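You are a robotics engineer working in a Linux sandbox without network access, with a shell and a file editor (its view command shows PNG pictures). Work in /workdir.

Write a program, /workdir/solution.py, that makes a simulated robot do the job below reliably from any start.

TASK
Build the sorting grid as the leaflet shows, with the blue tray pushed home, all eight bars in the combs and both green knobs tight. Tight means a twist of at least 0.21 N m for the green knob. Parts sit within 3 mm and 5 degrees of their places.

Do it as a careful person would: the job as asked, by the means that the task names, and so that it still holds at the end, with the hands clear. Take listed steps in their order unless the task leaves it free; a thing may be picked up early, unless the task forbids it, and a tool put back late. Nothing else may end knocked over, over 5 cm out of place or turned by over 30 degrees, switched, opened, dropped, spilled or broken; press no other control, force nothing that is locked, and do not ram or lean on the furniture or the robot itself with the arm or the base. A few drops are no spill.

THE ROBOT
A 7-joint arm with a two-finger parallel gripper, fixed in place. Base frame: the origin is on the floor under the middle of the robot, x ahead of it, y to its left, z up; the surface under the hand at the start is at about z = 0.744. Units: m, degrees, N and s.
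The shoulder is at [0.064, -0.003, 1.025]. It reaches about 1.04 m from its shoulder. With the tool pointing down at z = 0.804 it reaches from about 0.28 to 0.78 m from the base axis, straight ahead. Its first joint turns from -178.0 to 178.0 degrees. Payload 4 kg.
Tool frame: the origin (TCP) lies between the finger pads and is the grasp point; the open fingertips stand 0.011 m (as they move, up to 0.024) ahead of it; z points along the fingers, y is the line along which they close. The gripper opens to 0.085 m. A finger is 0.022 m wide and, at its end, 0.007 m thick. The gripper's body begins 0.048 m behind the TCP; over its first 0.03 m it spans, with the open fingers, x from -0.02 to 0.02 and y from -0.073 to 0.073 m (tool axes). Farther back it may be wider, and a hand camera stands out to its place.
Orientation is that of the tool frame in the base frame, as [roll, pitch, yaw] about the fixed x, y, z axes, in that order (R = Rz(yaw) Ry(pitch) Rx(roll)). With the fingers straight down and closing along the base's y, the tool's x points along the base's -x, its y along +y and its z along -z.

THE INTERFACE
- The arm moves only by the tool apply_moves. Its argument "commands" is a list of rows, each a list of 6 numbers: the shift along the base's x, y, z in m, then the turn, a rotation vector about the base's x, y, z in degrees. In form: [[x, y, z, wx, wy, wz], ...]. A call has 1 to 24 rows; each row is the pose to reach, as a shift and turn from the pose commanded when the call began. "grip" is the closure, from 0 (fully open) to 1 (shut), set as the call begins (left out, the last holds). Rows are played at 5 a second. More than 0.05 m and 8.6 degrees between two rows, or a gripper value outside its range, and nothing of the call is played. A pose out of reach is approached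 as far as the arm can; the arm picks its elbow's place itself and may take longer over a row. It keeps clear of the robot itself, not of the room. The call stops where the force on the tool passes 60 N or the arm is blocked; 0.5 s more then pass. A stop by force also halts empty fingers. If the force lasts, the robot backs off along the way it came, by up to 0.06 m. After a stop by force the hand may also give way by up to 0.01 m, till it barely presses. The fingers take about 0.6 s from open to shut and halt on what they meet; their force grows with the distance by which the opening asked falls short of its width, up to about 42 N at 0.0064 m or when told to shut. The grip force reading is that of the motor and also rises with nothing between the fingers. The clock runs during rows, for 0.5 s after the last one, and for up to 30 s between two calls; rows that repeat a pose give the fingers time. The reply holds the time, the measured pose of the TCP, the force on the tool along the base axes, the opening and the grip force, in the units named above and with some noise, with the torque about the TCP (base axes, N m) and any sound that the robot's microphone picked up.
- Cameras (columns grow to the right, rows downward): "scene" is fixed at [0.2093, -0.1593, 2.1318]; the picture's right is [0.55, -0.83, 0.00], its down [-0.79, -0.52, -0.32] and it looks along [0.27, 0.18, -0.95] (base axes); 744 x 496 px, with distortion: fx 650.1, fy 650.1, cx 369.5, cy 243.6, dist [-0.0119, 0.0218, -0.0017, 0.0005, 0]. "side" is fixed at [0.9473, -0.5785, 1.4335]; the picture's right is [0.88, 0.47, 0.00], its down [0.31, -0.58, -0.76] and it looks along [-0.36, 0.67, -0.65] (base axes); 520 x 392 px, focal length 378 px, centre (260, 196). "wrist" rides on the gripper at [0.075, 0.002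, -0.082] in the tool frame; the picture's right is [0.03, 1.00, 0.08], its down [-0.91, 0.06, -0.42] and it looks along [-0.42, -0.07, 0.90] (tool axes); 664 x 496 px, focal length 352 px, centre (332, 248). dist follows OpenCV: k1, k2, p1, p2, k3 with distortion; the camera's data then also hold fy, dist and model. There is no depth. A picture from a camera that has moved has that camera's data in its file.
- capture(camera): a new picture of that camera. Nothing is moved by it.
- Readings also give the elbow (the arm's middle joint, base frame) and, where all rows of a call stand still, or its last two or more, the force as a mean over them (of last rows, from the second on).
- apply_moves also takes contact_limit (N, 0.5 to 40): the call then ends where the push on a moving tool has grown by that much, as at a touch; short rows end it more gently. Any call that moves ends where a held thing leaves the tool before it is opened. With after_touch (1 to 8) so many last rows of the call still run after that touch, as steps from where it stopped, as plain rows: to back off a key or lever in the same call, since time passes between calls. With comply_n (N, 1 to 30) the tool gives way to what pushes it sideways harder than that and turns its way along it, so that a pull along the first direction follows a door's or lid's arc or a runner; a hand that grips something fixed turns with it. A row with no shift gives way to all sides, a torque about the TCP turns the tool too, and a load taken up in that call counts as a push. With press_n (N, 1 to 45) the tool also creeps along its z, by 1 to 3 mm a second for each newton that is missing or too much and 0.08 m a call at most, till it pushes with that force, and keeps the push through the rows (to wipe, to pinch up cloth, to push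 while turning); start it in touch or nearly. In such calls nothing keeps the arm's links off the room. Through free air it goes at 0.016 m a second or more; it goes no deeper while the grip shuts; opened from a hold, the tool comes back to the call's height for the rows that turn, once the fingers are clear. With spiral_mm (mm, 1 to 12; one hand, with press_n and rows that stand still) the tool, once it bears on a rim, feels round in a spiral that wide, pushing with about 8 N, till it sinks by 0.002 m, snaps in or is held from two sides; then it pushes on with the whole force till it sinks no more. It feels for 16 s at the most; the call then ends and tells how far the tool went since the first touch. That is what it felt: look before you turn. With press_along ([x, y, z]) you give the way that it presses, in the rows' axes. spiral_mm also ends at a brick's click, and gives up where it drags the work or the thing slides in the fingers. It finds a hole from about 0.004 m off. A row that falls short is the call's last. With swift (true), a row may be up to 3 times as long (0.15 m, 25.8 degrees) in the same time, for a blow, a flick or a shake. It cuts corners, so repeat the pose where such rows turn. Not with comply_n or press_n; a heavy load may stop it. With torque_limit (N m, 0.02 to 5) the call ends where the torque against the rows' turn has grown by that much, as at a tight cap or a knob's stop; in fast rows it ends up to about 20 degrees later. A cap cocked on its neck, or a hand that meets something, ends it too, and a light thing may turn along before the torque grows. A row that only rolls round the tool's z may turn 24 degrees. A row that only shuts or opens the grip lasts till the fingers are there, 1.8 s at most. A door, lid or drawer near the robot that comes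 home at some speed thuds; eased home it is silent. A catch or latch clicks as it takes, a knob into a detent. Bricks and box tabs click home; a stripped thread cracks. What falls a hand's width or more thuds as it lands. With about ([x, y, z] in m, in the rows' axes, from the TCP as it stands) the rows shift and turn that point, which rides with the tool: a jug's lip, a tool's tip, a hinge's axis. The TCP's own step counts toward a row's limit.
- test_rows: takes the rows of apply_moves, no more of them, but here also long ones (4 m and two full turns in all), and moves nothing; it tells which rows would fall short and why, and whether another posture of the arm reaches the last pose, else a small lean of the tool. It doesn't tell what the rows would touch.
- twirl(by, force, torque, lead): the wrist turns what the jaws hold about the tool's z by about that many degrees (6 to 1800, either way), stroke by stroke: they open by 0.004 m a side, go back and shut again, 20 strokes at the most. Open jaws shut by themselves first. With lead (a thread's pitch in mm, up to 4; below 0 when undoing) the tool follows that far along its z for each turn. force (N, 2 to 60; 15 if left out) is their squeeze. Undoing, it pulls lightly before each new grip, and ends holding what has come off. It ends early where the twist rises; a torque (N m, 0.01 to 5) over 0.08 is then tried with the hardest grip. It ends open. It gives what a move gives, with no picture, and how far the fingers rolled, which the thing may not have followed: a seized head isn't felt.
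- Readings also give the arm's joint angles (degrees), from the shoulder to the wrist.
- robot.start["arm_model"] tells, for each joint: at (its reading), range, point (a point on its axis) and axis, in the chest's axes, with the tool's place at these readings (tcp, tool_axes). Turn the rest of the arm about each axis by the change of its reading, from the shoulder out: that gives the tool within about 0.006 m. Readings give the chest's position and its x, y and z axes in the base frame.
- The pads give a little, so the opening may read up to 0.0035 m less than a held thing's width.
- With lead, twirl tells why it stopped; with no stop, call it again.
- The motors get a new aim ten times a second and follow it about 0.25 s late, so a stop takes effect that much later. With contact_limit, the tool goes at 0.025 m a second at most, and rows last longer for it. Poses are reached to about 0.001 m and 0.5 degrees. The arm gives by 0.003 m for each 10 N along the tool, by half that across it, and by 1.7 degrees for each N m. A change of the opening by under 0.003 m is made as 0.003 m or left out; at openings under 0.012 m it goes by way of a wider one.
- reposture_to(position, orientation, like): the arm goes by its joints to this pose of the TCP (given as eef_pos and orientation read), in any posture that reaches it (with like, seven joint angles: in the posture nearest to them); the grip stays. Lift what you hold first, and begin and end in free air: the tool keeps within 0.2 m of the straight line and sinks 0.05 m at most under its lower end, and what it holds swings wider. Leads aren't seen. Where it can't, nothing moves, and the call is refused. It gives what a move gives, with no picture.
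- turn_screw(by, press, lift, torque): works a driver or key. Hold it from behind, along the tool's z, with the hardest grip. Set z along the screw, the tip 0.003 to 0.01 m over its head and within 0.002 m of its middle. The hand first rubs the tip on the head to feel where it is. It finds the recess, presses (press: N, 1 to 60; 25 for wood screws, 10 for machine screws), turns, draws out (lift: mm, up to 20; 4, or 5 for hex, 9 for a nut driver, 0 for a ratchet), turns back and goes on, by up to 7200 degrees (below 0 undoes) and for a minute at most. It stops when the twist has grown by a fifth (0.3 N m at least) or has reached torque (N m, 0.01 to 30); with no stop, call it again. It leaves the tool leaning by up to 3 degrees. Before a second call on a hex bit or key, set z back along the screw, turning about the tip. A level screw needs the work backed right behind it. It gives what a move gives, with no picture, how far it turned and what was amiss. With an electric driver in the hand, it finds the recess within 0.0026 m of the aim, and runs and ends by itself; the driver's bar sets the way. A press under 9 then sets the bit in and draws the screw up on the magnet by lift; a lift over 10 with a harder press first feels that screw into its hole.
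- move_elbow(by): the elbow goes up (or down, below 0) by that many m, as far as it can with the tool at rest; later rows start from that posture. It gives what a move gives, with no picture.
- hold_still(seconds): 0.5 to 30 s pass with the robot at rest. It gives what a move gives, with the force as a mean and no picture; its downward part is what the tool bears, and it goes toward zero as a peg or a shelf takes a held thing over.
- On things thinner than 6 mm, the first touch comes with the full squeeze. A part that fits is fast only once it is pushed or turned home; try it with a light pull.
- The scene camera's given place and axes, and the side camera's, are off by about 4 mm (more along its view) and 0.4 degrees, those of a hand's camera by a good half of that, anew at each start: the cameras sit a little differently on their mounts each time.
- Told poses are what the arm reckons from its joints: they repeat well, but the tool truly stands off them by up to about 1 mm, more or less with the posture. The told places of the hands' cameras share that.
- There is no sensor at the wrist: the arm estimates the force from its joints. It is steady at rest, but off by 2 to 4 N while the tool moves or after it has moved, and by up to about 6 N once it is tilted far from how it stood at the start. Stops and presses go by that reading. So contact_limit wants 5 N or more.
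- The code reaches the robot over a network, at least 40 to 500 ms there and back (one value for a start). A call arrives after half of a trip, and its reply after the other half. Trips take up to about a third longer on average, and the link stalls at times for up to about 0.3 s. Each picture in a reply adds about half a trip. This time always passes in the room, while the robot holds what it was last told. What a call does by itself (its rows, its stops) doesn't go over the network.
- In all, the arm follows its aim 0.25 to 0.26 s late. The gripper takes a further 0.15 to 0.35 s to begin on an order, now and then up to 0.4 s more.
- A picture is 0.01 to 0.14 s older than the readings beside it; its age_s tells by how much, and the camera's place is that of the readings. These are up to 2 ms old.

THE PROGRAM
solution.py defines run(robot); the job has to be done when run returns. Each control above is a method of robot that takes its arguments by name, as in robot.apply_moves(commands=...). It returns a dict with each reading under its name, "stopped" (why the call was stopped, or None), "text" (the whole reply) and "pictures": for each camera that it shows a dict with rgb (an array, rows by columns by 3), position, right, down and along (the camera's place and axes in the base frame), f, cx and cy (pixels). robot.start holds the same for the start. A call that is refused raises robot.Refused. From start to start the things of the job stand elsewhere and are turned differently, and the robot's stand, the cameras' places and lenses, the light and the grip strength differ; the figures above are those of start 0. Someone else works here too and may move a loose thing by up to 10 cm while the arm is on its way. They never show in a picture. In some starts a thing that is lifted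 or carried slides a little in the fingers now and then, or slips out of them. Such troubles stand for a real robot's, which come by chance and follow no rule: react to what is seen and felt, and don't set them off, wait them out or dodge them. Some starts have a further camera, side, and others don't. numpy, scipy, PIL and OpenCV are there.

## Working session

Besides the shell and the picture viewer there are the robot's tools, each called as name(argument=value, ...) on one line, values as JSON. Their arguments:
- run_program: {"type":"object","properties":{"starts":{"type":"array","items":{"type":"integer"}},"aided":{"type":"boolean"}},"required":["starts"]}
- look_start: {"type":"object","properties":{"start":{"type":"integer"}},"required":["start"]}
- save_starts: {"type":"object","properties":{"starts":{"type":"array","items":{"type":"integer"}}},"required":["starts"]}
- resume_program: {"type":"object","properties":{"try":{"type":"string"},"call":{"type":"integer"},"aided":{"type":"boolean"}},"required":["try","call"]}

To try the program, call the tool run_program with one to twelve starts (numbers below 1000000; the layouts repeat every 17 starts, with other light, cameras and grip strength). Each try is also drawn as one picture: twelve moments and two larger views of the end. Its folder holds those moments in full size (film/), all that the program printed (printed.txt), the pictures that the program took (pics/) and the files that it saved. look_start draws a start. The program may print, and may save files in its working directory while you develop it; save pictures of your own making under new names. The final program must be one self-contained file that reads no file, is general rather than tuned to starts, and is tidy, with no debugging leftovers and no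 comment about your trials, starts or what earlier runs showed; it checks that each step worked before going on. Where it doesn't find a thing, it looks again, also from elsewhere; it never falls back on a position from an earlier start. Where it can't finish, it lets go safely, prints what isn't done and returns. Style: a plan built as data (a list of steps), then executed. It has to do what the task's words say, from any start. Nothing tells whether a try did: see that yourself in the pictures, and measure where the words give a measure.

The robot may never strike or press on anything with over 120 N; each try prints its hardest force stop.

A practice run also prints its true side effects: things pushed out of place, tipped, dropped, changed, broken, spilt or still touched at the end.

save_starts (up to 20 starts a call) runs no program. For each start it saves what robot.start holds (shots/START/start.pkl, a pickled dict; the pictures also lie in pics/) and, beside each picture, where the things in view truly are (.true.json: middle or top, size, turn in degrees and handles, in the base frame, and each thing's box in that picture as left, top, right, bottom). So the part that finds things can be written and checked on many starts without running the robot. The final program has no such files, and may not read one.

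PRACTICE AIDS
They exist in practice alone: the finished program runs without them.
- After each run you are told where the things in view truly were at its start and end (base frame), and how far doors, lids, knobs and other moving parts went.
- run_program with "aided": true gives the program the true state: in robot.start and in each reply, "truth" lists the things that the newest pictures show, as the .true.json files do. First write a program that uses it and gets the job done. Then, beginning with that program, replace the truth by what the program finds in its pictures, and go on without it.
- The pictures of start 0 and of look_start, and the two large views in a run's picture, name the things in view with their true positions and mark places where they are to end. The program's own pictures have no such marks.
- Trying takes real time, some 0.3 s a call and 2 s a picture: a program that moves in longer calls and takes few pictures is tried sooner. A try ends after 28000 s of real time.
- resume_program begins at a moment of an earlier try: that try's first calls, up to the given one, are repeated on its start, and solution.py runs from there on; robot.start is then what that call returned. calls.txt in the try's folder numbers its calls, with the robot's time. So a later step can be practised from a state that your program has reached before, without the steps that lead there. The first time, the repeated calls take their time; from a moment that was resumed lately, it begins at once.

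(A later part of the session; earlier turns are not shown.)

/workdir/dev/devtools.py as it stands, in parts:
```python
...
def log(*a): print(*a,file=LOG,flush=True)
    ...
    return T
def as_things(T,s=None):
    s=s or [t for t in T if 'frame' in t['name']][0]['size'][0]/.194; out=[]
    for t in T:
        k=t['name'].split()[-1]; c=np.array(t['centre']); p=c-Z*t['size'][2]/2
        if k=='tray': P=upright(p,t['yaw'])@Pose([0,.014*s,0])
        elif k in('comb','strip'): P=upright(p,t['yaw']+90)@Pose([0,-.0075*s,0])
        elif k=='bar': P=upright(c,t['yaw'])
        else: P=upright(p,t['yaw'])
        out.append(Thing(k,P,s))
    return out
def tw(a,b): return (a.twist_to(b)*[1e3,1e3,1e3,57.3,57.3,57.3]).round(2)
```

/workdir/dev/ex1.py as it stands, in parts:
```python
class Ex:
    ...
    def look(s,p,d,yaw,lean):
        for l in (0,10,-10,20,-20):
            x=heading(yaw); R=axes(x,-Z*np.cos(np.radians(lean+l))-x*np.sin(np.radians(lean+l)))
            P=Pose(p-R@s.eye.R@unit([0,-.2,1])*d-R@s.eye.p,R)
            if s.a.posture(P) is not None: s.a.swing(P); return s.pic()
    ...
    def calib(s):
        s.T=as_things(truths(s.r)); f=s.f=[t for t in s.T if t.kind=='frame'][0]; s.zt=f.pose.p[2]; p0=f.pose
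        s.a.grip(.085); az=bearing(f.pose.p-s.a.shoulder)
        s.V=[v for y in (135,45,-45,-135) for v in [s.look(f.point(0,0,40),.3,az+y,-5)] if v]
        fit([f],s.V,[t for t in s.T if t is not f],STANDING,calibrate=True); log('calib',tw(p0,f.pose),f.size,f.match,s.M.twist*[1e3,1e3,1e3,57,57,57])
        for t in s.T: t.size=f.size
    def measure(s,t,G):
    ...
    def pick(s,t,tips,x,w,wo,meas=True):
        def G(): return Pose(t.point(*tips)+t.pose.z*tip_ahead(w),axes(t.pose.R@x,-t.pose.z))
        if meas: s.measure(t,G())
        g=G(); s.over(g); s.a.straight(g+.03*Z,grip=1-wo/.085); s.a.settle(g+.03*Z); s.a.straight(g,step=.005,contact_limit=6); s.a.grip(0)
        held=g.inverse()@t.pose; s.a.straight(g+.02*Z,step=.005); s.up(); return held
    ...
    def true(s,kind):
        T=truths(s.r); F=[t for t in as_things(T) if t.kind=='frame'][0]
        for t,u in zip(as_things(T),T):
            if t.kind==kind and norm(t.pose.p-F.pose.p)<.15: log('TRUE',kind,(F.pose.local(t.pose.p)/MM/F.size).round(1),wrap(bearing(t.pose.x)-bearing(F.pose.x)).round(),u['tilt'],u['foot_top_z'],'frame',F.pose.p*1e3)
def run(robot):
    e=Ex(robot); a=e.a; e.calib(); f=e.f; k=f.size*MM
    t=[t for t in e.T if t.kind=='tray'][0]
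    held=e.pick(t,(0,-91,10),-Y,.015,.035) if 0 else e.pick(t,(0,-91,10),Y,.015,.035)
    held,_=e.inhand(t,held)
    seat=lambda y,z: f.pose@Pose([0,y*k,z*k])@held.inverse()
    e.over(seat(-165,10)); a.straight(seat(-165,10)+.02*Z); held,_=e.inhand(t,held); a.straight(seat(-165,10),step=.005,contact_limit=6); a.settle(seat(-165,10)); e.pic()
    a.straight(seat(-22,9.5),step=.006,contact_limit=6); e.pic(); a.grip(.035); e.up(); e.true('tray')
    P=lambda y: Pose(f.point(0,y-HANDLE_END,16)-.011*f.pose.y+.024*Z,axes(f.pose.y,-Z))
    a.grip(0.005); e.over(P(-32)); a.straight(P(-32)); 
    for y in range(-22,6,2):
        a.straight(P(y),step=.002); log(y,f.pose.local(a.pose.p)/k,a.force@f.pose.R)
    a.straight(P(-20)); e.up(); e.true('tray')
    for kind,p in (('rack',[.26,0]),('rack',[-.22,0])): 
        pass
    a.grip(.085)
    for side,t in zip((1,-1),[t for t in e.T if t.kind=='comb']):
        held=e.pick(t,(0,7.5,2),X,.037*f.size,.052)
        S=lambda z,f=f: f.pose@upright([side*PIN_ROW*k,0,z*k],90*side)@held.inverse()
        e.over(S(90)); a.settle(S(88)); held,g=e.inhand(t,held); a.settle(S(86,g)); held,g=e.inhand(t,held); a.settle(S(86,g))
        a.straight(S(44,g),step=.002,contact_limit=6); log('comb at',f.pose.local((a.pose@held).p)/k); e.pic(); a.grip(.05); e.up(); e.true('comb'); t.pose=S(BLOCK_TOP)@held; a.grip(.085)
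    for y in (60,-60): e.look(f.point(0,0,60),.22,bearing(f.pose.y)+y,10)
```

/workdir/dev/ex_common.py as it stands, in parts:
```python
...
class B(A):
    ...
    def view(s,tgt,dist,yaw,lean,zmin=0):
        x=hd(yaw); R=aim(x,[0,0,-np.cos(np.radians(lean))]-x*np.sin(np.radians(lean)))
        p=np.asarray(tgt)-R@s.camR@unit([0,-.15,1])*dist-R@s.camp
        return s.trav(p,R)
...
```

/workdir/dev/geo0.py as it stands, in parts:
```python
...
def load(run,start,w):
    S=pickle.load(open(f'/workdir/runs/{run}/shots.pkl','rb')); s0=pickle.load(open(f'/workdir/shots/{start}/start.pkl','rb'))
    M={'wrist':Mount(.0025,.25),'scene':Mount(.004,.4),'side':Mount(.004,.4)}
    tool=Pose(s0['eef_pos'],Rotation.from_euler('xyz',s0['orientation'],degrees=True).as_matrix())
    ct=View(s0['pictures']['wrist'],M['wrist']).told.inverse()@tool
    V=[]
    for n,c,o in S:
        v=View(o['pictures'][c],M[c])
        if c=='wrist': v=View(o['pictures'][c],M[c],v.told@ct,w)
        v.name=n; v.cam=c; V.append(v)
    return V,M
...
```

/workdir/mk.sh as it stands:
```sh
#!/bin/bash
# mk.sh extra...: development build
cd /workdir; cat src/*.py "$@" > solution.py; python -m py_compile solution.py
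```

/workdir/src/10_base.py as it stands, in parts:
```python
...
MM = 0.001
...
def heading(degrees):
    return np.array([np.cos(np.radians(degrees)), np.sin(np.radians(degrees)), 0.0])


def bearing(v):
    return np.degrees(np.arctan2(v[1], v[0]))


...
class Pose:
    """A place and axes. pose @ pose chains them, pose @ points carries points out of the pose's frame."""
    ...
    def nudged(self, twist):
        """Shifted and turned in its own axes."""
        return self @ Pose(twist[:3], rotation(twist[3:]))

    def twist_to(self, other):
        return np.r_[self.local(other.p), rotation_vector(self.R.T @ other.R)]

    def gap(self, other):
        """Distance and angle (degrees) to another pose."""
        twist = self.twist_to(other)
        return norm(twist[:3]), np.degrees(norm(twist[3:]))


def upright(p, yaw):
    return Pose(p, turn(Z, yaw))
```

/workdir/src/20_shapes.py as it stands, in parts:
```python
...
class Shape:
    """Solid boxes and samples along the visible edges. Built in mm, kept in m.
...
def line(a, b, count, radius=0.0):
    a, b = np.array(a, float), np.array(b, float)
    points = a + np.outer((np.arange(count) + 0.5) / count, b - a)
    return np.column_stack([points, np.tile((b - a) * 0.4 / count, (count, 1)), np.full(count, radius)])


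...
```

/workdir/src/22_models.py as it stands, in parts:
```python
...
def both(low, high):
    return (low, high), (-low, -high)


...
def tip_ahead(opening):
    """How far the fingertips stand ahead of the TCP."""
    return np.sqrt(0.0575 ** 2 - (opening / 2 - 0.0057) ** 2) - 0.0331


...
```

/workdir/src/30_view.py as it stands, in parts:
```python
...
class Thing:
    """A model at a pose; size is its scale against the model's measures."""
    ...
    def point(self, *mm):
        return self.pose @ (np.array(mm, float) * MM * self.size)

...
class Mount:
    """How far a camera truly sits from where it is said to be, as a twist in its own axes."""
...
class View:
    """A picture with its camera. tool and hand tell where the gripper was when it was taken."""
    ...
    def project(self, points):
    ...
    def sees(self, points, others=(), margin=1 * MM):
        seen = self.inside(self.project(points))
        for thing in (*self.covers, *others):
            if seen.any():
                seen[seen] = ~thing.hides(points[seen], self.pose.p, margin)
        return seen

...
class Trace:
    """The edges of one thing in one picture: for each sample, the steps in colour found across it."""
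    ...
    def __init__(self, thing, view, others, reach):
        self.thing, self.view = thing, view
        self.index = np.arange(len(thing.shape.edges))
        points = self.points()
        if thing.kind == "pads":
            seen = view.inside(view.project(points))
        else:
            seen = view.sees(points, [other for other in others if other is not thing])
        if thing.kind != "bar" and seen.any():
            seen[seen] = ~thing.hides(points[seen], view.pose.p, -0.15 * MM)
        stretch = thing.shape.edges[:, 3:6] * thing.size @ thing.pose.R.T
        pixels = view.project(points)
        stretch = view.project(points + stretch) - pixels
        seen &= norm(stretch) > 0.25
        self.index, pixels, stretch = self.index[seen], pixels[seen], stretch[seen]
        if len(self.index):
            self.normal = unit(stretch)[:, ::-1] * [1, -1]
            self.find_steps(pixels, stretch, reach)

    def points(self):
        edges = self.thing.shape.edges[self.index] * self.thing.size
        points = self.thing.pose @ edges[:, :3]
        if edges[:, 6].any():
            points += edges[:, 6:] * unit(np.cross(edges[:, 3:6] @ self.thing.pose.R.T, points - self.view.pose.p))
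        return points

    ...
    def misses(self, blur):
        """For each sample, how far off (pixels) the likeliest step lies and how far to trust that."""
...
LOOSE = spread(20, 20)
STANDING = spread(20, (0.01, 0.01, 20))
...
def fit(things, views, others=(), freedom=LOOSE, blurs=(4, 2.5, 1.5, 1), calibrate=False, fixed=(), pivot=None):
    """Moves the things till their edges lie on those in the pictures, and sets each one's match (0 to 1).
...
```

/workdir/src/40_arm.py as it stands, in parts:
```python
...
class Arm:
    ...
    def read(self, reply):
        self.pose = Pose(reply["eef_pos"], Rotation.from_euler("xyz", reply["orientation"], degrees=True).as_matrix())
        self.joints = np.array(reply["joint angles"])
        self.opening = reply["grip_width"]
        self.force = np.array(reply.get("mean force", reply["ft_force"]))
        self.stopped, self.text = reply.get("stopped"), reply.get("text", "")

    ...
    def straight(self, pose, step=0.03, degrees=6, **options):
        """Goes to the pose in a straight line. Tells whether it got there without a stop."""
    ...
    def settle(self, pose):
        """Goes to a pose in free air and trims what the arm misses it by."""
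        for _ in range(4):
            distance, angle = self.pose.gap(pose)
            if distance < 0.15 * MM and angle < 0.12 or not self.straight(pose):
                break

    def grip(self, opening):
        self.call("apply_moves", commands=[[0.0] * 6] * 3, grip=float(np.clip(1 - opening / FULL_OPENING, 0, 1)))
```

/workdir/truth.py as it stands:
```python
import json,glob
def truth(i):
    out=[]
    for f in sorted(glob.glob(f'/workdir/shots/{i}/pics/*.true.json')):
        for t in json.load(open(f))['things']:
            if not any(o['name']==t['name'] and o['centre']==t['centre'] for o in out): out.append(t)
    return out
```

```bash
cd /workdir && grep -v capture runs/008_start3/log.txt | sed 's/apply //; s/, /,/g' | cut -c1-230 | head -90
```

```text
  # 5 (3,[0.0,0.0,0.0,0.0,0.0,0.0]) {'grip': 0.0} t2/3 [ 464.6  282.4 1057.9] F [ 0.1 -0.  -0. ] w85.2   
  # 6 repos   t4/4 [611.8 282.5 994. ] F [-0.9 -0.8  0.2] w85.2 [ 25  51  -1  37  -3  96 141]  
  # 8 repos   t9/7 [537.7 268.8 994. ] F [-1.5 -1.   2. ] w85.2 [27 32  0 72 -4 73 51]  
  # 10 repos   t16/11 [524.2 343.7 994.8] F [-0.4 -1.1  1.1] w85.2 [ 39  37   2  64   3  76 -52]  
  # 12 repos   t21/15 [598.  357.1 994.2] F [ 0.4  0.  -0.3] w85.2 [  36   58    4   22    0  104 -137]  
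calib [ 0.72  0.82 -5.11  0.   -0.    0.56] 0.9860034375269978 0.8000452040741054 [ 1.53  0.3   0.37  0.03 -0.19 -0.06]
  # 14 repos   t28/20 [379.5 145.8 906.2] F [-1.8 -1.7  0.5] w85.2 [ 24  14  -1 120   2  41  -9]  
  # 16 repos   t34/24 [446.3 201.4 906.1] F [-1.1 -3.2  1.5] w85.2 [  32   27    1   99    5   56 -116]  
  # 18 repos   t37/26 [388.8 196.3 901.2] F [-1.   0.6  1.1] w85.2 [ 38  19  -1 115  14  44 -81]  
measured tray [-0.72  0.88 -3.1   0.93  1.06  0.74] 0.69
  # 20 repos   t39/27 [360.5 193.3 907.4] F [ 1.1 -1.2  0.1] w85.2 [ 31  16  -2 116   1  46 -66]  
  # 21 (5,[0.4,0.1,-100.2,-0.1,-0.0,-0.2]) {'grip': 0.588} t40/28 [361.2 193.7 806.3] F [-1.7 -1.   0.4] w35.5   
  # 22 (2,[-0.3,-0.3,0.9,0.1,-0.2,0.3])  t42/29 [360.9 193.6 807.3] F [-2.3 -1.7  0.2] w35.5   
  # 23 (2,[0.0,-0.2,-0.1,0.2,0.3,-0.2])  t42/30 [360.9 192.8 807.6] F [-1.9 -1.2  0. ] w35.5   
  # 24 (2,[0.0,0.6,-0.4,0.1,-0.2,-0.2])  t44/30 [361.1 194.  806.8] F [-1.5 -0.1  0.1] w35.2   
  # 25 (2,[-0.2,-0.6,0.4,0.1,-0.2,0.3])  t44/31 [360.6 193.1 807.6] F [-1.6 -0.7  0.2] w35.5   
  # 26 (8,[0.3,0.3,-30.4,-0.4,0.3,-0.2]) {'contact_limit': 6} t47/32 [361.  193.3 777.2] F [-1.9 -1.3  1.2] w35.5   
  # 27 (3,[0.0,0.0,0.0,0.0,0.0,0.0]) {'grip': 1.0} t48/34 [360.9 193.2 777.4] F [-2.1 -1.4  1.5] w15.6   
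  # 28 (5,[0.0,0.2,19.8,0.1,-0.2,-0.1])  t50/35 [360.9 193.  797.3] F [-1.6 -1.2 -0.8] w15.6   
  # 29 (5,[0.0,0.0,109.7,0.0,0.0,0.0])  t51/37 [360.8 193.4 906.8] F [-1.5 -2.   0.4] w15.6   
in hand tray [-0.44  0.1   1.11 -0.96 -0.23 -0.15] 0.41 frame [ 0.  0. -0.  0. -0.  0.] 0.0
  # 31 repos   t57/43 [395.8 128.7 906.7] F [ 0.3 -1.  -0.5] w15.6 [ 18  17  -3 115   0  47  26]  
  # 32 (5,[-0.1,0.1,-103.4,-0.1,-0.2,0.1])  t58/45 [395.7 129.1 803.8] F [-1.6 -2.1 -0.1] w15.6   
in hand tray [ 0.49 -0.24 -0.38  0.09 -0.    0.29] 0.47 frame [ 0.  0. -0.  0. -0.  0.] 0.0
  # 34 (5,[-0.5,0.6,-19.9,0.1,0.1,-0.2]) {'contact_limit': 6} t60/47 [394.9 129.2 783.9] F [-1.7 -0.9  0.5] w15.6   
  # 35 (2,[0.3,0.5,-0.0,0.1,-0.0,-0.2])  t61/49 [395.1 130.2 783.8] F [-1.8 -0.7  0.4] w15.6   
  # 36 (2,[0.1,-0.5,0.1,0.1,0.1,-0.2])  t62/50 [395.  130.1 783.7] F [-1.7 -0.7  0.4] w15.6   
  # 37 (2,[0.2,-0.4,0.2,0.1,0.1,-0.2])  t63/51 [395.7 128.8 784.1] F [-0.9 -0.7 -0.4] w15.6   
  # 38 (2,[-0.5,0.9,-0.2,-0.4,0.1,0.3])  t64/52 [395.1 130.1 783.8] F [-0.4 -0.4 -0.7] w15.6   
  # 40 (24,[97.0,101.9,-0.4,0.3,-0.1,0.3]) {'contact_limit': 6} t66/54 [402.  137.4 783.9] F [-0.5 -2.4  0. ] w15.6  stopped in row 4: the force on the tool changed by as much as was asked; the commanded pose now lies on the row's
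  # 42 (3,[0.0,0.0,0.0,0.0,0.0,0.0]) {'grip': 0.588} t68/56 [402.1 137.3 783.4] F [-0.8 -2.3  0.6] w34.8   
  # 43 (6,[0.0,0.0,123.6,0.0,0.0,0.0])  t69/57 [402.1 137.4 907.2] F [-1.9 -0.1  1.1] w34.8   
  # 47 (3,[0.0,0.0,0.0,0.0,0.0,0.0]) {'grip': 0.941} t71/60 [402.  137.5 906.9] F [-1.9 -0.1  1.1] w5.6   
  # 48 repos   t73/61 [470.2 208.9 906.9] F [ 0.3 -0.5  0. ] w5.6 [27 29  0 96  0 56 20]  
  # 49 (6,[-0.5,-0.8,-125.2,0.2,-0.2,-0.1])  t75/62 [468.7 207.3 781.3] F [-1.3 -2.9  0.1] w5.6   
  # 50 (7,[7.7,7.9,0.4,-0.1,0.3,-0.1])  t76/63 [476.8 215.3 782.5] F [-1.3 -1.8 -0.3] w5.6   
-22 [   0.23 -136.37   41.19] [ 0.29 -2.2  -0.3 ]
  # 51 (2,[1.0,1.4,-0.8,-0.1,0.3,0.4])  t78/64 [478.  216.7 781. ] F [-2.1 -1.5  0.8] w5.6   
-20 [   0.14 -134.5    39.67] [-0.49 -2.53  0.8 ]
  # 52 (2,[1.2,1.4,0.7,0.3,-0.3,-0.1])  t78/64 [479.4 217.4 782. ] F [-2.6 -1.   1.1] w5.6   
-18 [   0.68 -133.01   40.68] [-1.2  -2.51  1.1 ]
  # 53 (3,[1.1,2.1,-0.3,-0.2,-0.2,-0.1])  t80/65 [479.7 220.4 781.7] F [-2.6 -1.2  1.1] w5.6   
-16 [  -1.19 -130.59   40.38] [-1.06 -2.66  1.1 ]
  # 54 (3,[2.2,0.6,-0.0,-0.1,0.3,-0.0])  t81/66 [482.6 220.7 781.9] F [-1.4 -0.5  1.4] w5.6   
-14 [   0.74 -128.35   40.58] [-0.67 -1.33  1.4 ]
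  # 55 (2,[0.6,1.7,-0.2,0.1,-0.1,0.3])  t82/67 [482.8 222.7 781.7] F [-1.7 -1.2  0.9] w5.6   
-12 [  -0.51 -126.73   40.38] [-0.41 -2.04  0.9 ]
  # 56 (3,[1.8,1.1,-0.0,0.1,-0.1,0.3])  t83/67 [484.3 223.6 781.8] F [-1.8 -0.7  1.7] w5.6   
-10 [  -0.03 -125.02   40.48] [-0.83 -1.75  1.7 ]
  # 57 (3,[1.6,1.7,-0.1,0.1,-0.1,-0.2])  t84/68 [486.  224.7 781.5] F [-1.3 -1.3  2.1] w5.6   
-8 [   0.45 -123.03   40.18] [-0.05 -1.84  2.1 ]
  # 58 (3,[1.3,2.0,0.2,-0.3,0.4,-0.2])  t85/69 [486.9 227.  781.4] F [-1.5 -1.2 -0.2] w5.6   
-6 [  -0.49 -120.71   40.08] [-0.26 -1.9  -0.2 ]
  # 59 (3,[1.7,1.1,0.3,0.1,0.0,0.1])  t86/70 [488.6 228.1 781.6] F [-1.4 -1.3 -0.3] w5.6   
-4 [  -0.   -118.71   40.28] [-0.12 -1.91 -0.3 ]
  # 60 (3,[1.4,1.5,0.1,0.1,0.0,0.1])  t88/70 [490.2 229.7 782. ] F [-0.1 -1.4  1.3] w5.6   
-2 [   0.06 -116.42   40.68] [ 0.89 -1.09  1.3 ]
  # 61 (2,[1.2,1.3,-0.3,-0.3,0.1,0.1])  t89/71 [491.9 230.9 782.1] F [-0.8 -2.1  1. ] w5.6   
0 [   0.47 -114.35   40.79] [ 0.86 -2.07  1.  ]
  # 62 (2,[0.8,1.5,-0.4,0.1,-0.4,0.1])  t90/72 [492.7 232.6 780.6] F [-0.5 -1.8  1.7] w5.6   
2 [  -0.12 -112.54   39.26] [ 0.87 -1.65  1.7 ]
  # 63 (3,[1.4,1.3,1.1,0.1,0.0,0.1])  t91/72 [494.3 233.8 782.4] F [-0.4 -1.2  0.9] w5.6   
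4 [   0.22 -110.54   41.09] [ 0.53 -1.15  0.9 ]
  # 64 (2,[-16.5,-17.1,-0.7,0.1,0.1,0.1])  t92/73 [477.8 216.9 782.5] F [-0.5 -0.7  1.9] w5.6   
  # 65 (6,[0.0,0.0,124.5,0.0,0.0,0.0])  t94/74 [478.  216.5 906.4] F [-0.3 -1.9  1.9] w5.6   
  # 69 (3,[0.0,0.0,0.0,0.0,0.0,0.0]) {'grip': 0.0} t96/77 [477.9 216.5 905.9] F [-0.3 -1.9  1.9] w85.2   
  # 70 repos   t102/80 [135.7 310.  905.5] F [-0.5  0.2  2. ] w85.2 [ 81  13   0 122   7  45 -86]  
  # 72 repos   t107/84 [214.9 343.6 905.7] F [-0.4 -1.7  2.2] w85.2 [  67   22    1  107    1   55 -166]  
  # 74 repos   t110/86 [158.4 354.9 900.5] F [-1.2 -0.8  0.1] w85.2 [  81   23    0  108    9   56 -136]  
measured comb [ 0.45  0.87 -2.69 -0.22 -0.18  0.09] 0.78
  # 76 repos   t112/88 [195.7 297.8 906.8] F [-0.6 -0.2  0.4] w85.2 [  65   14   -1  120    0   47 -115]  
  # 77 (5,[0.3,0.6,-107.5,-0.1,-0.0,-0.1]) {'grip': 0.388} t113/88 [196.4 299.  799.7] F [-1.3 -0.8  0.4] w52.4   
  # 78 (2,[-0.4,-0.6,-0.4,-0.1,-0.0,-0.1])  t114/89 [196.4 299.  799.6] F [-1.3 -0.8  0.4] w52.4   
  # 79 (2,[-0.4,-0.6,-0.3,-0.1,-0.0,-0.1])  t115/89 [195.2 298.1 798.6] F [-0.1 -0.5  1.2] w52.4   
  # 80 (2,[0.8,0.3,0.7,-0.1,-0.0,0.4])  t116/90 [196.3 298.  799.8] F [-1.1 -0.7  1.2] w52.4   
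  # 81 (2,[-0.3,0.4,-0.5,0.4,-0.1,-0.1])  t117/91 [196.3 298.8 799.5] F [-1.  -0.7  1.7] w52.4   
  # 82 (8,[-0.3,-0.4,-30.2,-0.0,0.5,-0.1]) {'contact_limit': 6} t119/93 [196.8 299.5 775.3] F [-0.7 -2.5  1.7] w52.4  stopped in row 8: the force on the tool changed by as much as was asked; the commanded pose now lies on the row'
  # 83 (3,[0.0,0.0,0.0,0.0,0.0,0.0]) {'grip': 1.0} t121/95 [197.3 299.8 777.5] F [ 0.2 -2.2  5.8] w36.0   
  # 84 (4,[-1.3,-1.4,11.8,-0.6,0.3,-0.0])  t122/97 [195.1 297.8 786.5] F [-1.  -1.5 -0.1] w36.0   
  # 85 (6,[0.0,0.0,120.5,0.0,0.0,0.0])  t124/99 [194.7 297.2 907.1] F [-1.9 -1.2 -1. ] w36.0   
  # 86 repos   t132/108 [625.5 259.7 906.3] F [-2.3 -0.8  0.4] w36.0 [24 49 -1 56  1 74 22]  
  # 87 (3,[-0.2,0.1,-52.7,0.1,0.2,0.1])  t133/109 [625.  260.1 853.6] F [-0.6 -0.8 -0.4] w36.0   
  # 88 (2,[0.3,-0.3,0.0,-0.1,-0.2,0.1])  t134/111 [625.  260.2 854.1] F [-0.7 -1.  -0.3] w36.0   
  # 89 (2,[0.3,-0.4,-0.5,-0.1,-0.2,0.1])  t135/112 [624.7 260.  853.6] F [-2.6  0.   0.1] w36.0   
  # 90 (2,[0.6,-0.2,0.0,-0.1,0.1,-0.4])  t136/113 [624.8 260.2 853.6] F [-2.7  0.7  1.4] w36.0   
in hand comb [-0.36 -0.45 -5.75 -0.69  0.43  0.95] 0.64 frame [-2.91 -1.98  0.18  0.   -0.    0.52] 0.54
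  # 92 (2,[-2.4,0.9,4.1,1.0,0.1,-0.5])  t137/115 [624.  259.8 857.9] F [-1.1 -2.3  1. ] w36.0   
  # 93 (2,[-1.6,1.3,-0.2,0.0,0.3,0.0])  t138/115 [622.3 261.  857.6] F [-1.4 -2.2  1.2] w36.0   
  # 94 (2,[0.1,0.1,0.1,-0.1,-0.2,0.0])  t139/117 [622.2 261.  857.6] F [-1.6 -2.2  0.4] w36.0   
  # 95 (2,[0.2,0.1,0.1,0.0,0.3,0.0])  t140/118 [623.  261.1 857.8] F [-1.1 -1.5  0.1] w36.0   
```

```bash
cd /workdir && grep -v capture runs/008_start3/log.txt | sed 's/apply //; s/, /,/g' | cut -c1-170 | tail -n +91 | grep -v '(2,' ; python - <<'EOF'
import pickle
from truth import truth
print(truth(3)[0])
f=open('/workdir/runs/008_start3/shots.pk','rb')
o=pickle.load(f)
print(o[2]['text'][:1500])
print({k:(v if k!='rgb' else 0) for k,v in o[2]['pictures']['wrist'].items()})
EOF
```

```text
in hand comb [-0.25  0.25 -0.1  -0.24  0.13  0.  ] 0.63 frame [-2.77 -1.99  0.33 -0.    0.    0.25] 0.63
  # 101 (22,[-0.0,0.8,-41.9,0.2,-0.4,0.2]) {'contact_limit': 6} t149/128 [623.6 260.4 823.9] F [-0.3 -2.7  0.6] w36.0  stopped in row 21: the force on the tool changed by
comb at [84.21 -1.18 51.79]
  # 103 (3,[0.0,0.0,0.0,0.0,0.0,0.0]) {'grip': 0.412} t150/130 [622.7 260.9 823.3] F [-0.4 -1.7  0.8] w49.9   
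  # 104 (4,[0.0,0.0,83.7,0.0,0.0,0.0])  t152/131 [622.8 260.9 907.7] F [-0.7 -0.1  1.1] w49.9   
TRUE comb [85.2  0.8 48.2] 90.0 0 [0.794,0.812] frame [568. 313. 747.]
  # 108 (3,[0.0,0.0,0.0,0.0,0.0,0.0]) {'grip': 0.0} t154/133 [622.8 260.9 907.4] F [-0.8 -0.1  1.1] w85.2   
  # 109 repos   t162/138 [ 672.5 -170.7  911.4] F [-1.3 -1.1  0.4] w85.2 [-17  56  -2  41   0  87 160]  
  # 111 repos   t167/141 [ 588.3 -151.   912. ] F [-1.1 -1.1  1.3] w85.2 [-18  37   0  79  -5  61  65]  
  # 113 repos   t171/144 [ 626.7 -193.7  906.6] F [-0.9  0.9  0.1] w85.2 [-24  49   0  57  -9  79 120]  
measured comb [-0.01 -0.13 -3.48  2.44 -4.13  0.13] 0.8
  # 115 repos   t172/145 [ 632.2 -128.   906.8] F [ 0.4 -1.8  0.8] w85.2 [-13  47   2  61  -5  76 110]  
  # 116 (5,[0.0,0.2,-102.1,0.1,-0.3,-0.1]) {'grip': 0.388} t174/146 [ 632.5 -127.4  804.7] F [ 0.9 -0.5 -1. ] w52.0   
  # 121 (7,[0.1,-0.3,-29.6,-0.0,-0.4,-0.1]) {'contact_limit': 6} t180/150 [ 631.7 -128.3  774. ] F [-1.6 -1.9 -0.1] w52.0   
  # 122 (3,[0.0,0.0,0.0,0.0,0.0,0.0]) {'grip': 1.0} t181/151 [ 631.8 -128.1  774.8] F [-2.2 -1.4 -0.2] w36.0   
  # 123 (5,[0.4,0.3,19.9,0.0,-0.1,0.2])  t183/154 [ 632.3 -128.1  794.8] F [-1.1 -1.   1.1] w36.0   
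  # 124 (5,[0.0,0.0,112.2,0.0,0.0,0.0])  t185/155 [ 632.3 -128.1  906.6] F [-1.3 -1.3  0.9] w36.0   
  # 125 repos   t199/171 [512.8 366.4 906.9] F [-0.4 -1.  -0.2] w36.0 [  40   44    2   68   -1   69 -171]  
  # 126 (3,[0.0,-0.1,-53.3,0.1,0.0,-0.0])  t201/173 [512.3 366.1 853.9] F [ 1.4 -2.6 -1.8] w36.0   
in hand comb [-0.28  0.12  1.78  0.39  0.68  0.01] 0.58 frame [ 3.65  0.91 -0.   -0.   -0.   -0.14] 0.58
in hand comb [-0.4  -0.25  0.59 -0.29 -0.14 -0.02] 0.57 frame [ 3.4   1.24 -0.14  0.   -0.   -0.09] 0.65
  # 140 (22,[0.4,0.0,-41.9,0.1,-0.5,0.1]) {'contact_limit': 6} t213/188 [515.6 364.6 849.5] F [-0.8 -1.   0.4] w36.0  stopped in row 4: the force on the tool changed by a
comb at [-83.15   1.02  86.26]
  # 142 (3,[0.0,0.0,0.0,0.0,0.0,0.0]) {'grip': 0.412} t215/190 [515.5 364.6 849.5] F [ 0.2 -1.2  0.2] w49.9   
  # 143 (3,[0.0,0.0,57.5,0.0,0.0,0.0])  t216/191 [515.4 364.4 907.5] F [-0.7 -0.9 -0.1] w49.9   
TRUE comb [85.2  0.8 48.2] 90.0 0 [0.794,0.812] frame [568. 313. 747.]
TRUE comb [-83.   -0.1  73.9] -90.0 28 [0.811,0.845] frame [568. 313. 747.]
  # 147 (3,[0.0,0.0,0.0,0.0,0.0,0.0]) {'grip': 0.0} t218/194 [515.6 364.3 907.6] F [-0.9 -0.9 -0.3] w85.2   
  # 148 repos   t230/200 [561.2 288.8 939.9] F [-0.9 -0.1 -0.1] w85.2 [34 44 -2 62 11 78 68]  
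  # 150 repos   t237/204 [552.  332.2 939.6] F [ 0.8 -1.5  1.5] w85.2 [ 30  50   0  50  -7  87 -43]  
{'name': 'brown grid frame', 'centre': [0.568, 0.313, 0.787], 'size': [0.189, 0.158, 0.08], 'yaw': -44.0, 'tilt': 0, 'foot_top_z': [0.747, 0.828], 'box': [334, 101, 459, 223]}
clock: 0.0
eef_pos: [0.4648, 0.2823, 1.0579]
orientation: [-180.0, 0.0, 180.0]
ft_force: [0.0, 0.0, 0.0]
moment: [0.0, 0.0, 0.0]
grip_width: 0.0852
grasp_force: 0.0
joint angles: [26.5, 26.3, -13.8, 70.9, 6.1, 83.4, 140.3]
elbow: [0.2277, 0.0779, 1.403]
chest position: [0.0, -0.0002, 1.0247]
chest axes: [[1.0, -0.0005, 0.0], [0.0005, 1.0, 0.0], [0.0, 0.0, 1.0]]
{'position': array([0.3838, 0.2846, 1.1414]), 'right': array([-0.038 ,  0.998 ,  0.0511]), 'down': array([0.934 , 0.0173, 0.3568]), 'along': array([ 0.3553,  0.0613, -0.9328]), 'f': 397.2, 'cx': 332.0, 'cy': 248.0, 'age_s': 0.042, 'rgb': 0}
```

```bash
cd /workdir && cat >> src/22_models.py <<'EOF'


def pads_shape(opening):
    """Those edges of the finger pads that the hand camera sees."""
    tip, edges = tip_ahead(opening) / MM, []
    for inner, outer in both(opening / 2 / MM, opening / 2 / MM + 6.6):
        edges += [line((-10.9, inner, tip), (10.9, inner, tip), 8), line((10.9, inner, tip), (10.9, outer, tip), 4)]
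        edges += [line((x, y, tip), (x, y, tip - 37), 8) for x, y in ((-10.9, inner), (10.9, inner), (10.9, outer))]
    return Shape((), edges)
EOF
python - <<'EOF'
s=open('/workdir/dev/ex1.py').read()
a=s.index("        s.V=[v for y in (135"); b=s.index("        for t in s.T: t.size=f.size")
s=s[:a]+'''        s.V=[v for u,w in ((0,-.25),(-.12,-.2),(-.12,0),(-.12,.2),(0,.25)) for v in [s.look(f.pose.p+heading(az)*u+heading(az+90)*w,.4,az,-20)] if v]
        s.V+=[v for y in (135,45,-45,-135) for v in [s.look(f.point(0,0,40),.27,az+y,-5)] if v]
        import copy
        mean=copy.copy(s.V[0]); mean.rgb=np.mean([v.rgb for v in s.V],0); mean.sway=np.zeros(6); pads=Thing('pads',mean.tool,shape=pads_shape(mean.opening))
        big=[t for t in s.T if t.kind in('frame','tray','comb','strip')]
        tr=fit(big,s.V,s.T,LOOSE,calibrate=True,fixed=[(pads,mean)],blurs=(8,5,3,2,1.5,1,1)); log('calib',tw(p0,f.pose),f.size,f.match,s.M.twist*[1e3,1e3,1e3,57,57,57],'pads',tr[-1].best.mean(),tr[-1].misses(1)[0].round(1))
        f.pose=upright(f.pose.p,bearing(f.pose.x)); fit([f],s.V[-4:],s.T,STANDING); log(tw(p0,f.pose))
'''+s[b:]
s=s.replace("s.a.settle(g+.03*Z); ","")
s=s.replace("range(-22,6,2)","range(-16,7,2)")
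s+='''    e.true('frame')
'''
open('/workdir/dev/ex1.py','w').write(s)
s=open('/workdir/src/40_arm.py').read()
a=s.index("        for _ in range(4):\n            distance"); b=s.index("    def grip")
s=s[:a]+'''        self.straight(pose)
        for _ in range(5):
            distance, angle = self.pose.gap(pose)
            if distance < 0.3 * MM and angle < 0.4:
                break
            self.straight(self.pose.nudged(0.5 * self.pose.twist_to(pose)))

'''+s[b:]
open('/workdir/src/40_arm.py','w').write(s)
EOF
./mk.sh dev/devtools.py dev/ex1.py
cat > lg.sh <<'EOF'
#!/bin/bash
# lg.sh run : compact log
grep -v capture /workdir/runs/$1/log.txt | sed 's/apply //; s/, /,/g; s/stopped in row/STOP/; s/: the force on the tool changed.*/ contact/; s/0\.0,/0,/g; s/  */ /g'| cut -c1-${2:-200}
EOF
chmod +x lg.sh
```

```text
(no output)
```

run_program(starts=[3], aided=true)

```text
start 3: the program crashed; ended at 45 s after 23 calls; force stops 0; side effects: none; picture: runs/009_start3/film.png
truly, at the start (base frame, m): brown grid frame middle [0.568, 0.313, 0.787], turned -44.0 degrees; blue catch tray middle [0.425, 0.153, 0.765], turned -123.0 degrees; black comb middle [0.195, 0.298, 0.756], turned -140.0 degrees; yellow clamp strip middle [0.287, 0.371, 0.768], turned 61.0 degrees; grid bar middle [0.689, 0.117, 0.769], turned 139.0 degrees; grid bar middle [0.716, 0.148, 0.769], turned 139.0 degrees; grid bar middle [0.743, 0.179, 0.769], turned 139.0 degrees; grid bar middle [0.367, 0.43, 0.753], turned 132.0 degrees; black comb middle [0.631, -0.126, 0.762], turned 4.0 degrees; yellow clamp strip middle [0.619, 0.069, 0.768], turned 32.0 degrees; grid bar middle [0.386, 0.515, 0.769], turned 127.0 degrees; grid bar middle [0.419, 0.539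, 0.769], turned 127.0 degrees; grid bar middle [0.552, -0.003, 0.761], turned 154.0 degrees; grid bar middle [0.688, 0.06, 0.753], turned 138.0 degrees; green knob middle [0.226, 0.459, 0.765], turned -118.0 degrees; green knob middle [0.531, -0.07, 0.757], turned -47.0 degrees
truly, at the end (base frame, m): brown grid frame middle [0.568, 0.313, 0.787], turned -44.0 degrees; blue catch tray middle [0.425, 0.153, 0.765], turned -123.0 degrees; black comb middle [0.195, 0.298, 0.756], turned -140.0 degrees; yellow clamp strip middle [0.287, 0.371, 0.768], turned 61.0 degrees; grid bar middle [0.689, 0.117, 0.769], turned 139.0 degrees; grid bar middle [0.716, 0.148, 0.769], turned 139.0 degrees; grid bar middle [0.743, 0.179, 0.769], turned 139.0 degrees; grid bar middle [0.367, 0.43, 0.753], turned 132.0 degrees; black comb middle [0.631, -0.126, 0.762], turned 4.0 degrees; yellow clamp strip middle [0.619, 0.069, 0.768], turned 32.0 degrees; grid bar middle [0.386, 0.515, 0.769], turned 127.0 degrees; grid bar middle [0.419, 0.539, 0.769], turned 127.0 degrees; grid bar middle [0.552, -0.003, 0.761], turned 154.0 degrees; grid bar middle [0.688, 0.06, 0.753], turned 138.0 degrees; green knob middle [0.226, 0.459, 0.765], turned -118.0 degrees; green knob middle [0.531, -0.07, 0.757], turned -47.0 degrees
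Traceback (most recent call last):
  File "solution.py", line 667, in run
    e=Ex(robot); a=e.a; e.calib(); f=e.f; k=f.size*MM
                        ~~~~~~~^^
  File "solution.py", line 646, in calib
    tr=fit(big,s.V,s.T,LOOSE,calibrate=True,fixed=[(pads,mean)],blurs=(8,5,3,2,1.5,1,1)); log('calib',tw(p0,f.pose),f.size,f.match,s.M.twist*[1e3,1e3,1e3,57,57,57],'pads',tr[-1].best.mean(),tr[-1].misses(1)[0].round(1))
  File "solution.py", line 448, in fit
    traces = [Trace(thing, view, others, np.ceil(2.5 * blur + 1)) for thing, view in pairs]
              ~~~~~^^^^^^^^^^^^^^^^^^^^^^^^^^^^^^^^^^^^^^^^^^^^^^
  File "solution.py", line 369, in __init__
    seen[seen] = ~thing.hides(points[seen], view.pose.p, -0.15 * MM)
                  ~~~~~~~~~~~^^^^^^^^^^^^^^^^^^^^^^^^^^^^^^^^^^^^^^^
  File "solution.py", line 287, in hides
    near = norm(np.cross(start, unit(way))) < self.radius() + 2 * abs(margin)
                                              ~~~~~~~~~~~^^
  File "solution.py", line 280, in radius
    return norm(np.abs(self.shape.boxes).max(axis=(0, 2))) * self.size
                ~~~~~~~~~~~~~~~~~~~~~~~~~~~~^^^^^^^^^^^^^
ValueError: zero-size array to reduction operation maximum which has no identity
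```

```bash
cd /workdir && ./lg.sh 009_start3 | grep -E -v '^ #' ; ./lg.sh 009_start3 | grep -E 'contact'
```

```text
(no output)
```

```bash
cd /workdir && sed -i 's/if thing.kind != "bar" and seen.any():/if thing.kind not in ("bar", "pads") and seen.any():/' src/30_view.py && ./mk.sh dev/devtools.py dev/ex1.py
```

```text
(no output)
```

run_program(starts=[3], aided=true)

```text
start 3: the program ran to its end; ended at 250 s after 147 calls; force stops 0; side effects: none; picture: runs/010_start3/film.png
truly, at the start (base frame, m): brown grid frame middle [0.568, 0.313, 0.787], turned -44.0 degrees; blue catch tray middle [0.425, 0.153, 0.765], turned -123.0 degrees; black comb middle [0.195, 0.298, 0.756], turned -140.0 degrees; yellow clamp strip middle [0.287, 0.371, 0.768], turned 61.0 degrees; grid bar middle [0.689, 0.117, 0.769], turned 139.0 degrees; grid bar middle [0.716, 0.148, 0.769], turned 139.0 degrees; grid bar middle [0.743, 0.179, 0.769], turned 139.0 degrees; grid bar middle [0.367, 0.43, 0.753], turned 132.0 degrees; black comb middle [0.631, -0.126, 0.762], turned 4.0 degrees; yellow clamp strip middle [0.619, 0.069, 0.768], turned 32.0 degrees; grid bar middle [0.386, 0.515, 0.769], turned 127.0 degrees; grid bar middle [0.419, 0.539, 0.769], turned 127.0 degrees; grid bar middle [0.552, -0.003, 0.761], turned 154.0 degrees; grid bar middle [0.688, 0.06, 0.753], turned 138.0 degrees; green knob middle [0.226, 0.459, 0.765], turned -118.0 degrees; green knob middle [0.531, -0.07, 0.757], turned -47.0 degrees
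truly, at the end (base frame, m): brown grid frame middle [0.569, 0.314, 0.787], turned -44.0 degrees; blue catch tray middle [0.452, 0.193, 0.765], turned -43.0 degrees; black comb middle [0.623, 0.261, 0.803], turned -44.0 degrees; yellow clamp strip middle [0.271, 0.347, 0.76], turned 44.0 degrees; grid bar middle [0.689, 0.117, 0.769], turned 139.0 degrees; grid bar middle [0.716, 0.148, 0.769], turned 139.0 degrees; grid bar middle [0.743, 0.179, 0.769], turned 139.0 degrees; grid bar middle [0.367, 0.43, 0.753], turned 132.0 degrees; black comb middle [0.514, 0.367, 0.803], turned 136.0 degrees; yellow clamp strip middle [0.619, 0.069, 0.768], turned 32.0 degrees; grid bar middle [0.386, 0.515, 0.769], turned 127.0 degrees; grid bar middle [0.419, 0.539, 0.769], turned 127.0 degrees; grid bar middle [0.554, -0.001, 0.761], turned 154.0 degrees; grid bar middle [0.688, 0.06, 0.753], turned 138.0 degrees; green knob middle [0.228, 0.455, 0.765], turned -120.0 degrees; green knob middle [0.531, -0.07, 0.757], turned -47.0 degrees
```

```bash
cd /workdir && ./lg.sh 010_start3 | grep -E -v '^ #' ; ./lg.sh 010_start3 | grep -E 'contact'
```

```text
calib [ 0.77 0.98 -0.25 0.04 -0.1 0.17] 0.9725427678943904 0.7898672008278035 [ 1.8 0.65 0.46 0.01 -0.28 0.29] pads 0.5767544849528818 [-1.2 -0.1 0. 0. 0. -0. -0.3 -1.3 2.4 1.2 -1.7 -2. 0.8 0.1 0. 0. 
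 -0.1 1.5 -1.4 -0.6 1.8 0.7 -1. -0.1 -0.1 -0.1 -0.1 -1.4 0.2 1. -0.1 0.4 0.1 0.4 0.7 1. 0.6 -0.3 -0.1 -0.1 -0.1 -0. -0. ]
[ 0.72 0.96 -0.26 0. -0. 0.18]
measured tray [-0.65 -0.07 0.52 0.5 1.13 0.03] 0.69
in hand tray [ 1.14 -0.88 -0.05 -0.99 0.3 -1.02] 0.42 frame [ 0.29 0.21 0. -0. 0. 0.04] 0.28
in hand tray [-0.32 -0.19 -0.45 0.02 -0.55 0.69] 0.45 frame [ 0. -0. -0. 0. 0. 0.] 0.0
-16 [ -0.14 -130.51 40.69] [ 0.25 -1.42 -0.4 ]
-14 [ -0.16 -128.26 41.2 ] [ 0.9 -0.94 0.5 ]
-12 [ 0.01 -127.1 39.86] [0.71 0.13 0.4 ]
-10 [ -0.39 -124.91 41.2 ] [ 0.91 -0.37 0.9 ]
-8 [ 0.1 -122.59 40.79] [ 1.4 -0.74 1.2 ]
-6 [ 0.34 -121.21 40.99] [ 1.1 -1.72 2.3 ]
-4 [ 0.19 -118.08 40.17] [ 0.92 -0.09 2.2 ]
-2 [ -0.44 -117.12 41.3 ] [ 1.26 -0.87 1.9 ]
0 [ 0.61 -115.25 40.17] [ 0.84 -0.3 1.9 ]
2 [ -0.42 -112.4 40.99] [-0.44 -0.84 0.7 ]
4 [ -0.1 -111.24 40.89] [-0.79 -0.76 1.4 ]
6 [ 0.38 -109.07 40.27] [-0.65 -0.48 1.3 ]
measured comb [-0.15 0.29 0.51 1.14 0.07 0.04] 0.79
in hand comb [ 0.94 0.09 -4.64 -0.42 -0.01 0.8 ] 0.65 frame [-0.58 -0.05 -0.02 0. -0. -0.35] 0.58
in hand comb [-0.22 -0.39 -0.23 0.11 0.09 -0.05] 0.64 frame [-0.42 -0.02 0.07 0. -0. -0.23] 0.62
comb at [85.63 -0.42 48.86]
TRUE comb [85.2 -0.6 48.2] 90.0 0 [0.794,0.812] frame [569. 314. 747.]
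measured comb [ 0.38 0.33 0.55 0.26 -0.39 0.04] 0.8
in hand comb [ 0.21 0.14 -0.08 0.2 1.19 -0.45] 0.61 frame [0.78 0.25 0.2 0.01 0. 0.06] 0.56
in hand comb [-0.4 -0.1 -0.1 0.01 0.06 0.13] 0.58 frame [ 0.22 0.03 0.69 0. -0. -0.19] 0.68
comb at [-85.75 1.27 49.09]
TRUE comb [85.2 -0.6 48.2] 90.0 0 [0.794,0.812] frame [569. 314. 747.]
TRUE comb [-85.9 -0.1 48.2] -90.0 0 [0.794,0.812] frame [569. 314. 747.]
TRUE frame [0. 0. 0.] 0.0 0 [0.747,0.828] frame [569. 314. 747.]
 # 32 (8,[0.9,0.1,-30.7,0.1,-0.2,0.1]) {'contact_limit': 6} t67/45 [362.9 193. 779.8] F [-2.1 -2.8 0.7] w35.2 
 # 40 (5,[-0.1,0.8,-19.6,0.3,0.3,-0.9]) {'contact_limit': 6} t81/60 [397.2 134.1 789.4] F [-1.8 0.1 -0.2] w15.6 
 # 48 (24,[96.4,99.6,-0.7,-0.3,-0.1,-0.0]) {'contact_limit': 6} t89/69 [402. 140.6 788.9] F [ 0.1 -1.3 -1.8] w15.6 STOP 4 contact
 # 84 (7,[-0,0.7,-29.2,0,0.1,0.1]) {'contact_limit': 6} t136/102 [196.3 299.1 775.2] F [-3.6 -2. 2.8] w52.4 STOP 7 contact
 # 103 (22,[0.2,-0.1,-40.9,0.2,0.1,-0.2]) {'contact_limit': 6} t166/137 [623.2 259.9 824.2] F [-1.6 -1.1 1.2] w36.0 STOP 22 contact
 # 119 (7,[-0.2,0.7,-29.4,0.1,-0.1,0.1]) {'contact_limit': 6} t193/155 [ 632.9 -127.6 778.4] F [-1.2 -1.9 0.8] w52.0 
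 # 133 (22,[0.1,-0.1,-40.8,0,0.3,0.0]) {'contact_limit': 6} t225/191 [515.4 366.8 819.6] F [-0.2 -0.8 -0.4] w36.0 STOP 22 contact
```

```bash
cd /workdir && cat > dev/lab.py <<'EOF'
import sys,pickle,glob,time,copy; sys.path.insert(0,'/workdir')
from truth import truth
for _f in sorted(glob.glob('/workdir/src/*.py')): exec(compile(open(_f).read(),_f,'exec'))
np.set_printoptions(precision=2,suppress=True,linewidth=200)
_s=open('/workdir/dev/devtools.py').read(); exec(_s[_s.index('def as_things'):])
def records(run):
    f=open(f'/workdir/runs/{run}/shots.pk','rb'); out=[]
    while True:
        try: out.append(pickle.load(f))
        except Exception: return out
def decode(p): return {**p,'rgb':cv2.imdecode(p['rgb'],1)[:,:,::-1].copy()}
def toolpose(r): return Pose(r['eef_pos'],Rotation.from_euler('xyz',r['orientation'],degrees=True).as_matrix())
def views(run,only=None):
    M={'wrist':Mount(.0025,.25),'scene':Mount(.004,.4),'side':Mount(.004,.4)}; V={}
    for n,cam,o,r in records(run):
        if cam=='start' or (only and n not in only): continue
        p=decode(o['pictures'][cam]); V[n]=View(p,M[cam],toolpose(r),r['grip_width']) if cam=='wrist' else View(p,M[cam]); V[n].cam=cam; V[n].truth=o.get('truth')
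    return V,M
def img(v,gam=.7): return np.ascontiguousarray((255*(v.rgb[:,:,::-1]/255).clip(0,1)**gam).astype(np.uint8))
def draw(view,things,others=(),k=2,crop=None,gam=.7):
    im=cv2.resize(img(view,gam),None,fx=k,fy=k,interpolation=cv2.INTER_CUBIC)
    for t in things:
        tr=Trace(t,view,others,3)
        if not len(tr.index): continue
        P=tr.points(); S=t.shape.edges[tr.index,3:6]*t.size@t.pose.R.T*.5
        for a,b in zip(view.project(P-S),view.project(P+S)):
            cv2.line(im,tuple((((a+.5)*k-.5)*16).astype(int)),tuple((((b+.5)*k-.5)*16).astype(int)),(0,0,255),1,cv2.LINE_AA,4)
    if crop: x,y,w,h=[int(c*k) for c in crop]; im=im[y:y+h,x:x+w]
    return im
def tile(a,n):
    a=list(a); h=max(x.shape[0] for x in a); w=max(x.shape[1] for x in a); a=[np.pad(x,((0,h-x.shape[0]),(0,w-x.shape[1]),(0,0))) for x in a]
    a=a+[a[0]*0]*(-len(a)%n); return np.vstack([np.hstack(a[i:i+n]) for i in range(0,len(a),n)])
def label(im,t): return cv2.putText(im,str(t),(4,20),0,.6,(0,255,255),2)
EOF
cat > show.py <<'EOF'
exec(open('/workdir/dev/lab.py').read())
ns=[int(x) for x in sys.argv[3:]]; k=float(sys.argv[2]); V,M=views(sys.argv[1],ns)
cv2.imwrite('/workdir/v/a.png',tile([label(cv2.resize(img(V[n]),None,fx=k,fy=k,interpolation=cv2.INTER_AREA),n) for n in ns if n in V],min(len(ns),int(1400/(664*k)))))
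EOF
./lg.sh 010_start3 | sed -n '/# 38 /,/# 56 /p'; grep capture runs/010_start3/log.txt | awk '{printf "%s ",$2}'; python show.py 010_start3 1 47 49
```

```text
 # 38 (5,[0.1,-0.4,-97.8,0.2,0.2,0.3]) t80/58 [397.1 133.2 809.2] F [-1.7 -1.9 -0.5] w15.6 
in hand tray [-0.32 -0.19 -0.45 0.02 -0.55 0.69] 0.45 frame [ 0. -0. -0. 0. 0. 0.] 0.0
 # 40 (5,[-0.1,0.8,-19.6,0.3,0.3,-0.9]) {'contact_limit': 6} t81/60 [397.2 134.1 789.4] F [-1.8 0.1 -0.2] w15.6 
 # 41 (2,[-0.2,-0.1,0.2,-0.2,-0.2,-0.4]) t82/61 [396.7 134. 790.2] F [-1.6 -0.6 -1.4] w15.6 
 # 42 (2,[0.2,0,-0.3,0,0.1,0.3]) t83/62 [396.8 133.8 789.9] F [-1.6 -0.4 -2. ] w15.6 
 # 43 (2,[0.1,0.1,-0.2,0.1,0,0.0]) t84/64 [396.8 133.9 789.9] F [-1.7 -0.4 -2. ] w15.6 
 # 44 (2,[0.1,0.1,-0.2,0.1,0,0.0]) t85/65 [396.8 133.9 789.9] F [-1.7 -0.4 -2. ] w15.6 
 # 45 (2,[0.1,0.1,-0.2,0.1,0,0.0]) t86/66 [397.9 133.4 788.9] F [-1.7 0.1 -1.3] w15.6 
 # 46 (2,[-0.4,0.3,0.3,-0.1,-0,-0.0]) t87/66 [396.9 134.8 789.8] F [-1.9 0.2 -1.3] w15.6 
 # 48 (24,[96.4,99.6,-0.7,-0.3,-0.1,-0.0]) {'contact_limit': 6} t89/69 [402. 140.6 788.9] F [ 0.1 -1.3 -1.8] w15.6 STOP 4 contact
 # 50 (3,[0,0,0,0,0,0.0]) {'grip': 0.588} t90/70 [401.9 139.9 789.1] F [ 0.8 -1.5 -0.7] w34.8 
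 # 51 (5,[0,0,117.9,0,0,0.0]) t92/71 [402.2 139.8 907. ] F [ 0.2 -1. 1.8] w34.8 
 # 55 (3,[0,0,0,0,0,0.0]) {'grip': 0.941} t94/74 [402.2 139.8 907.1] F [ 0.2 -0.9 1.8] w5.6 
 # 56 repos t95/75 [470.3 210.2 906.8] F [ 0.8 -1.5 0.1] w5.6 [27 29 0 96 0 56 19] 
1 7 9 11 13 15 17 19 21 23 25 27 29 36 39 47 49 77 79 81 93 100 104 112 114 116 125 129 134 142 144 
```

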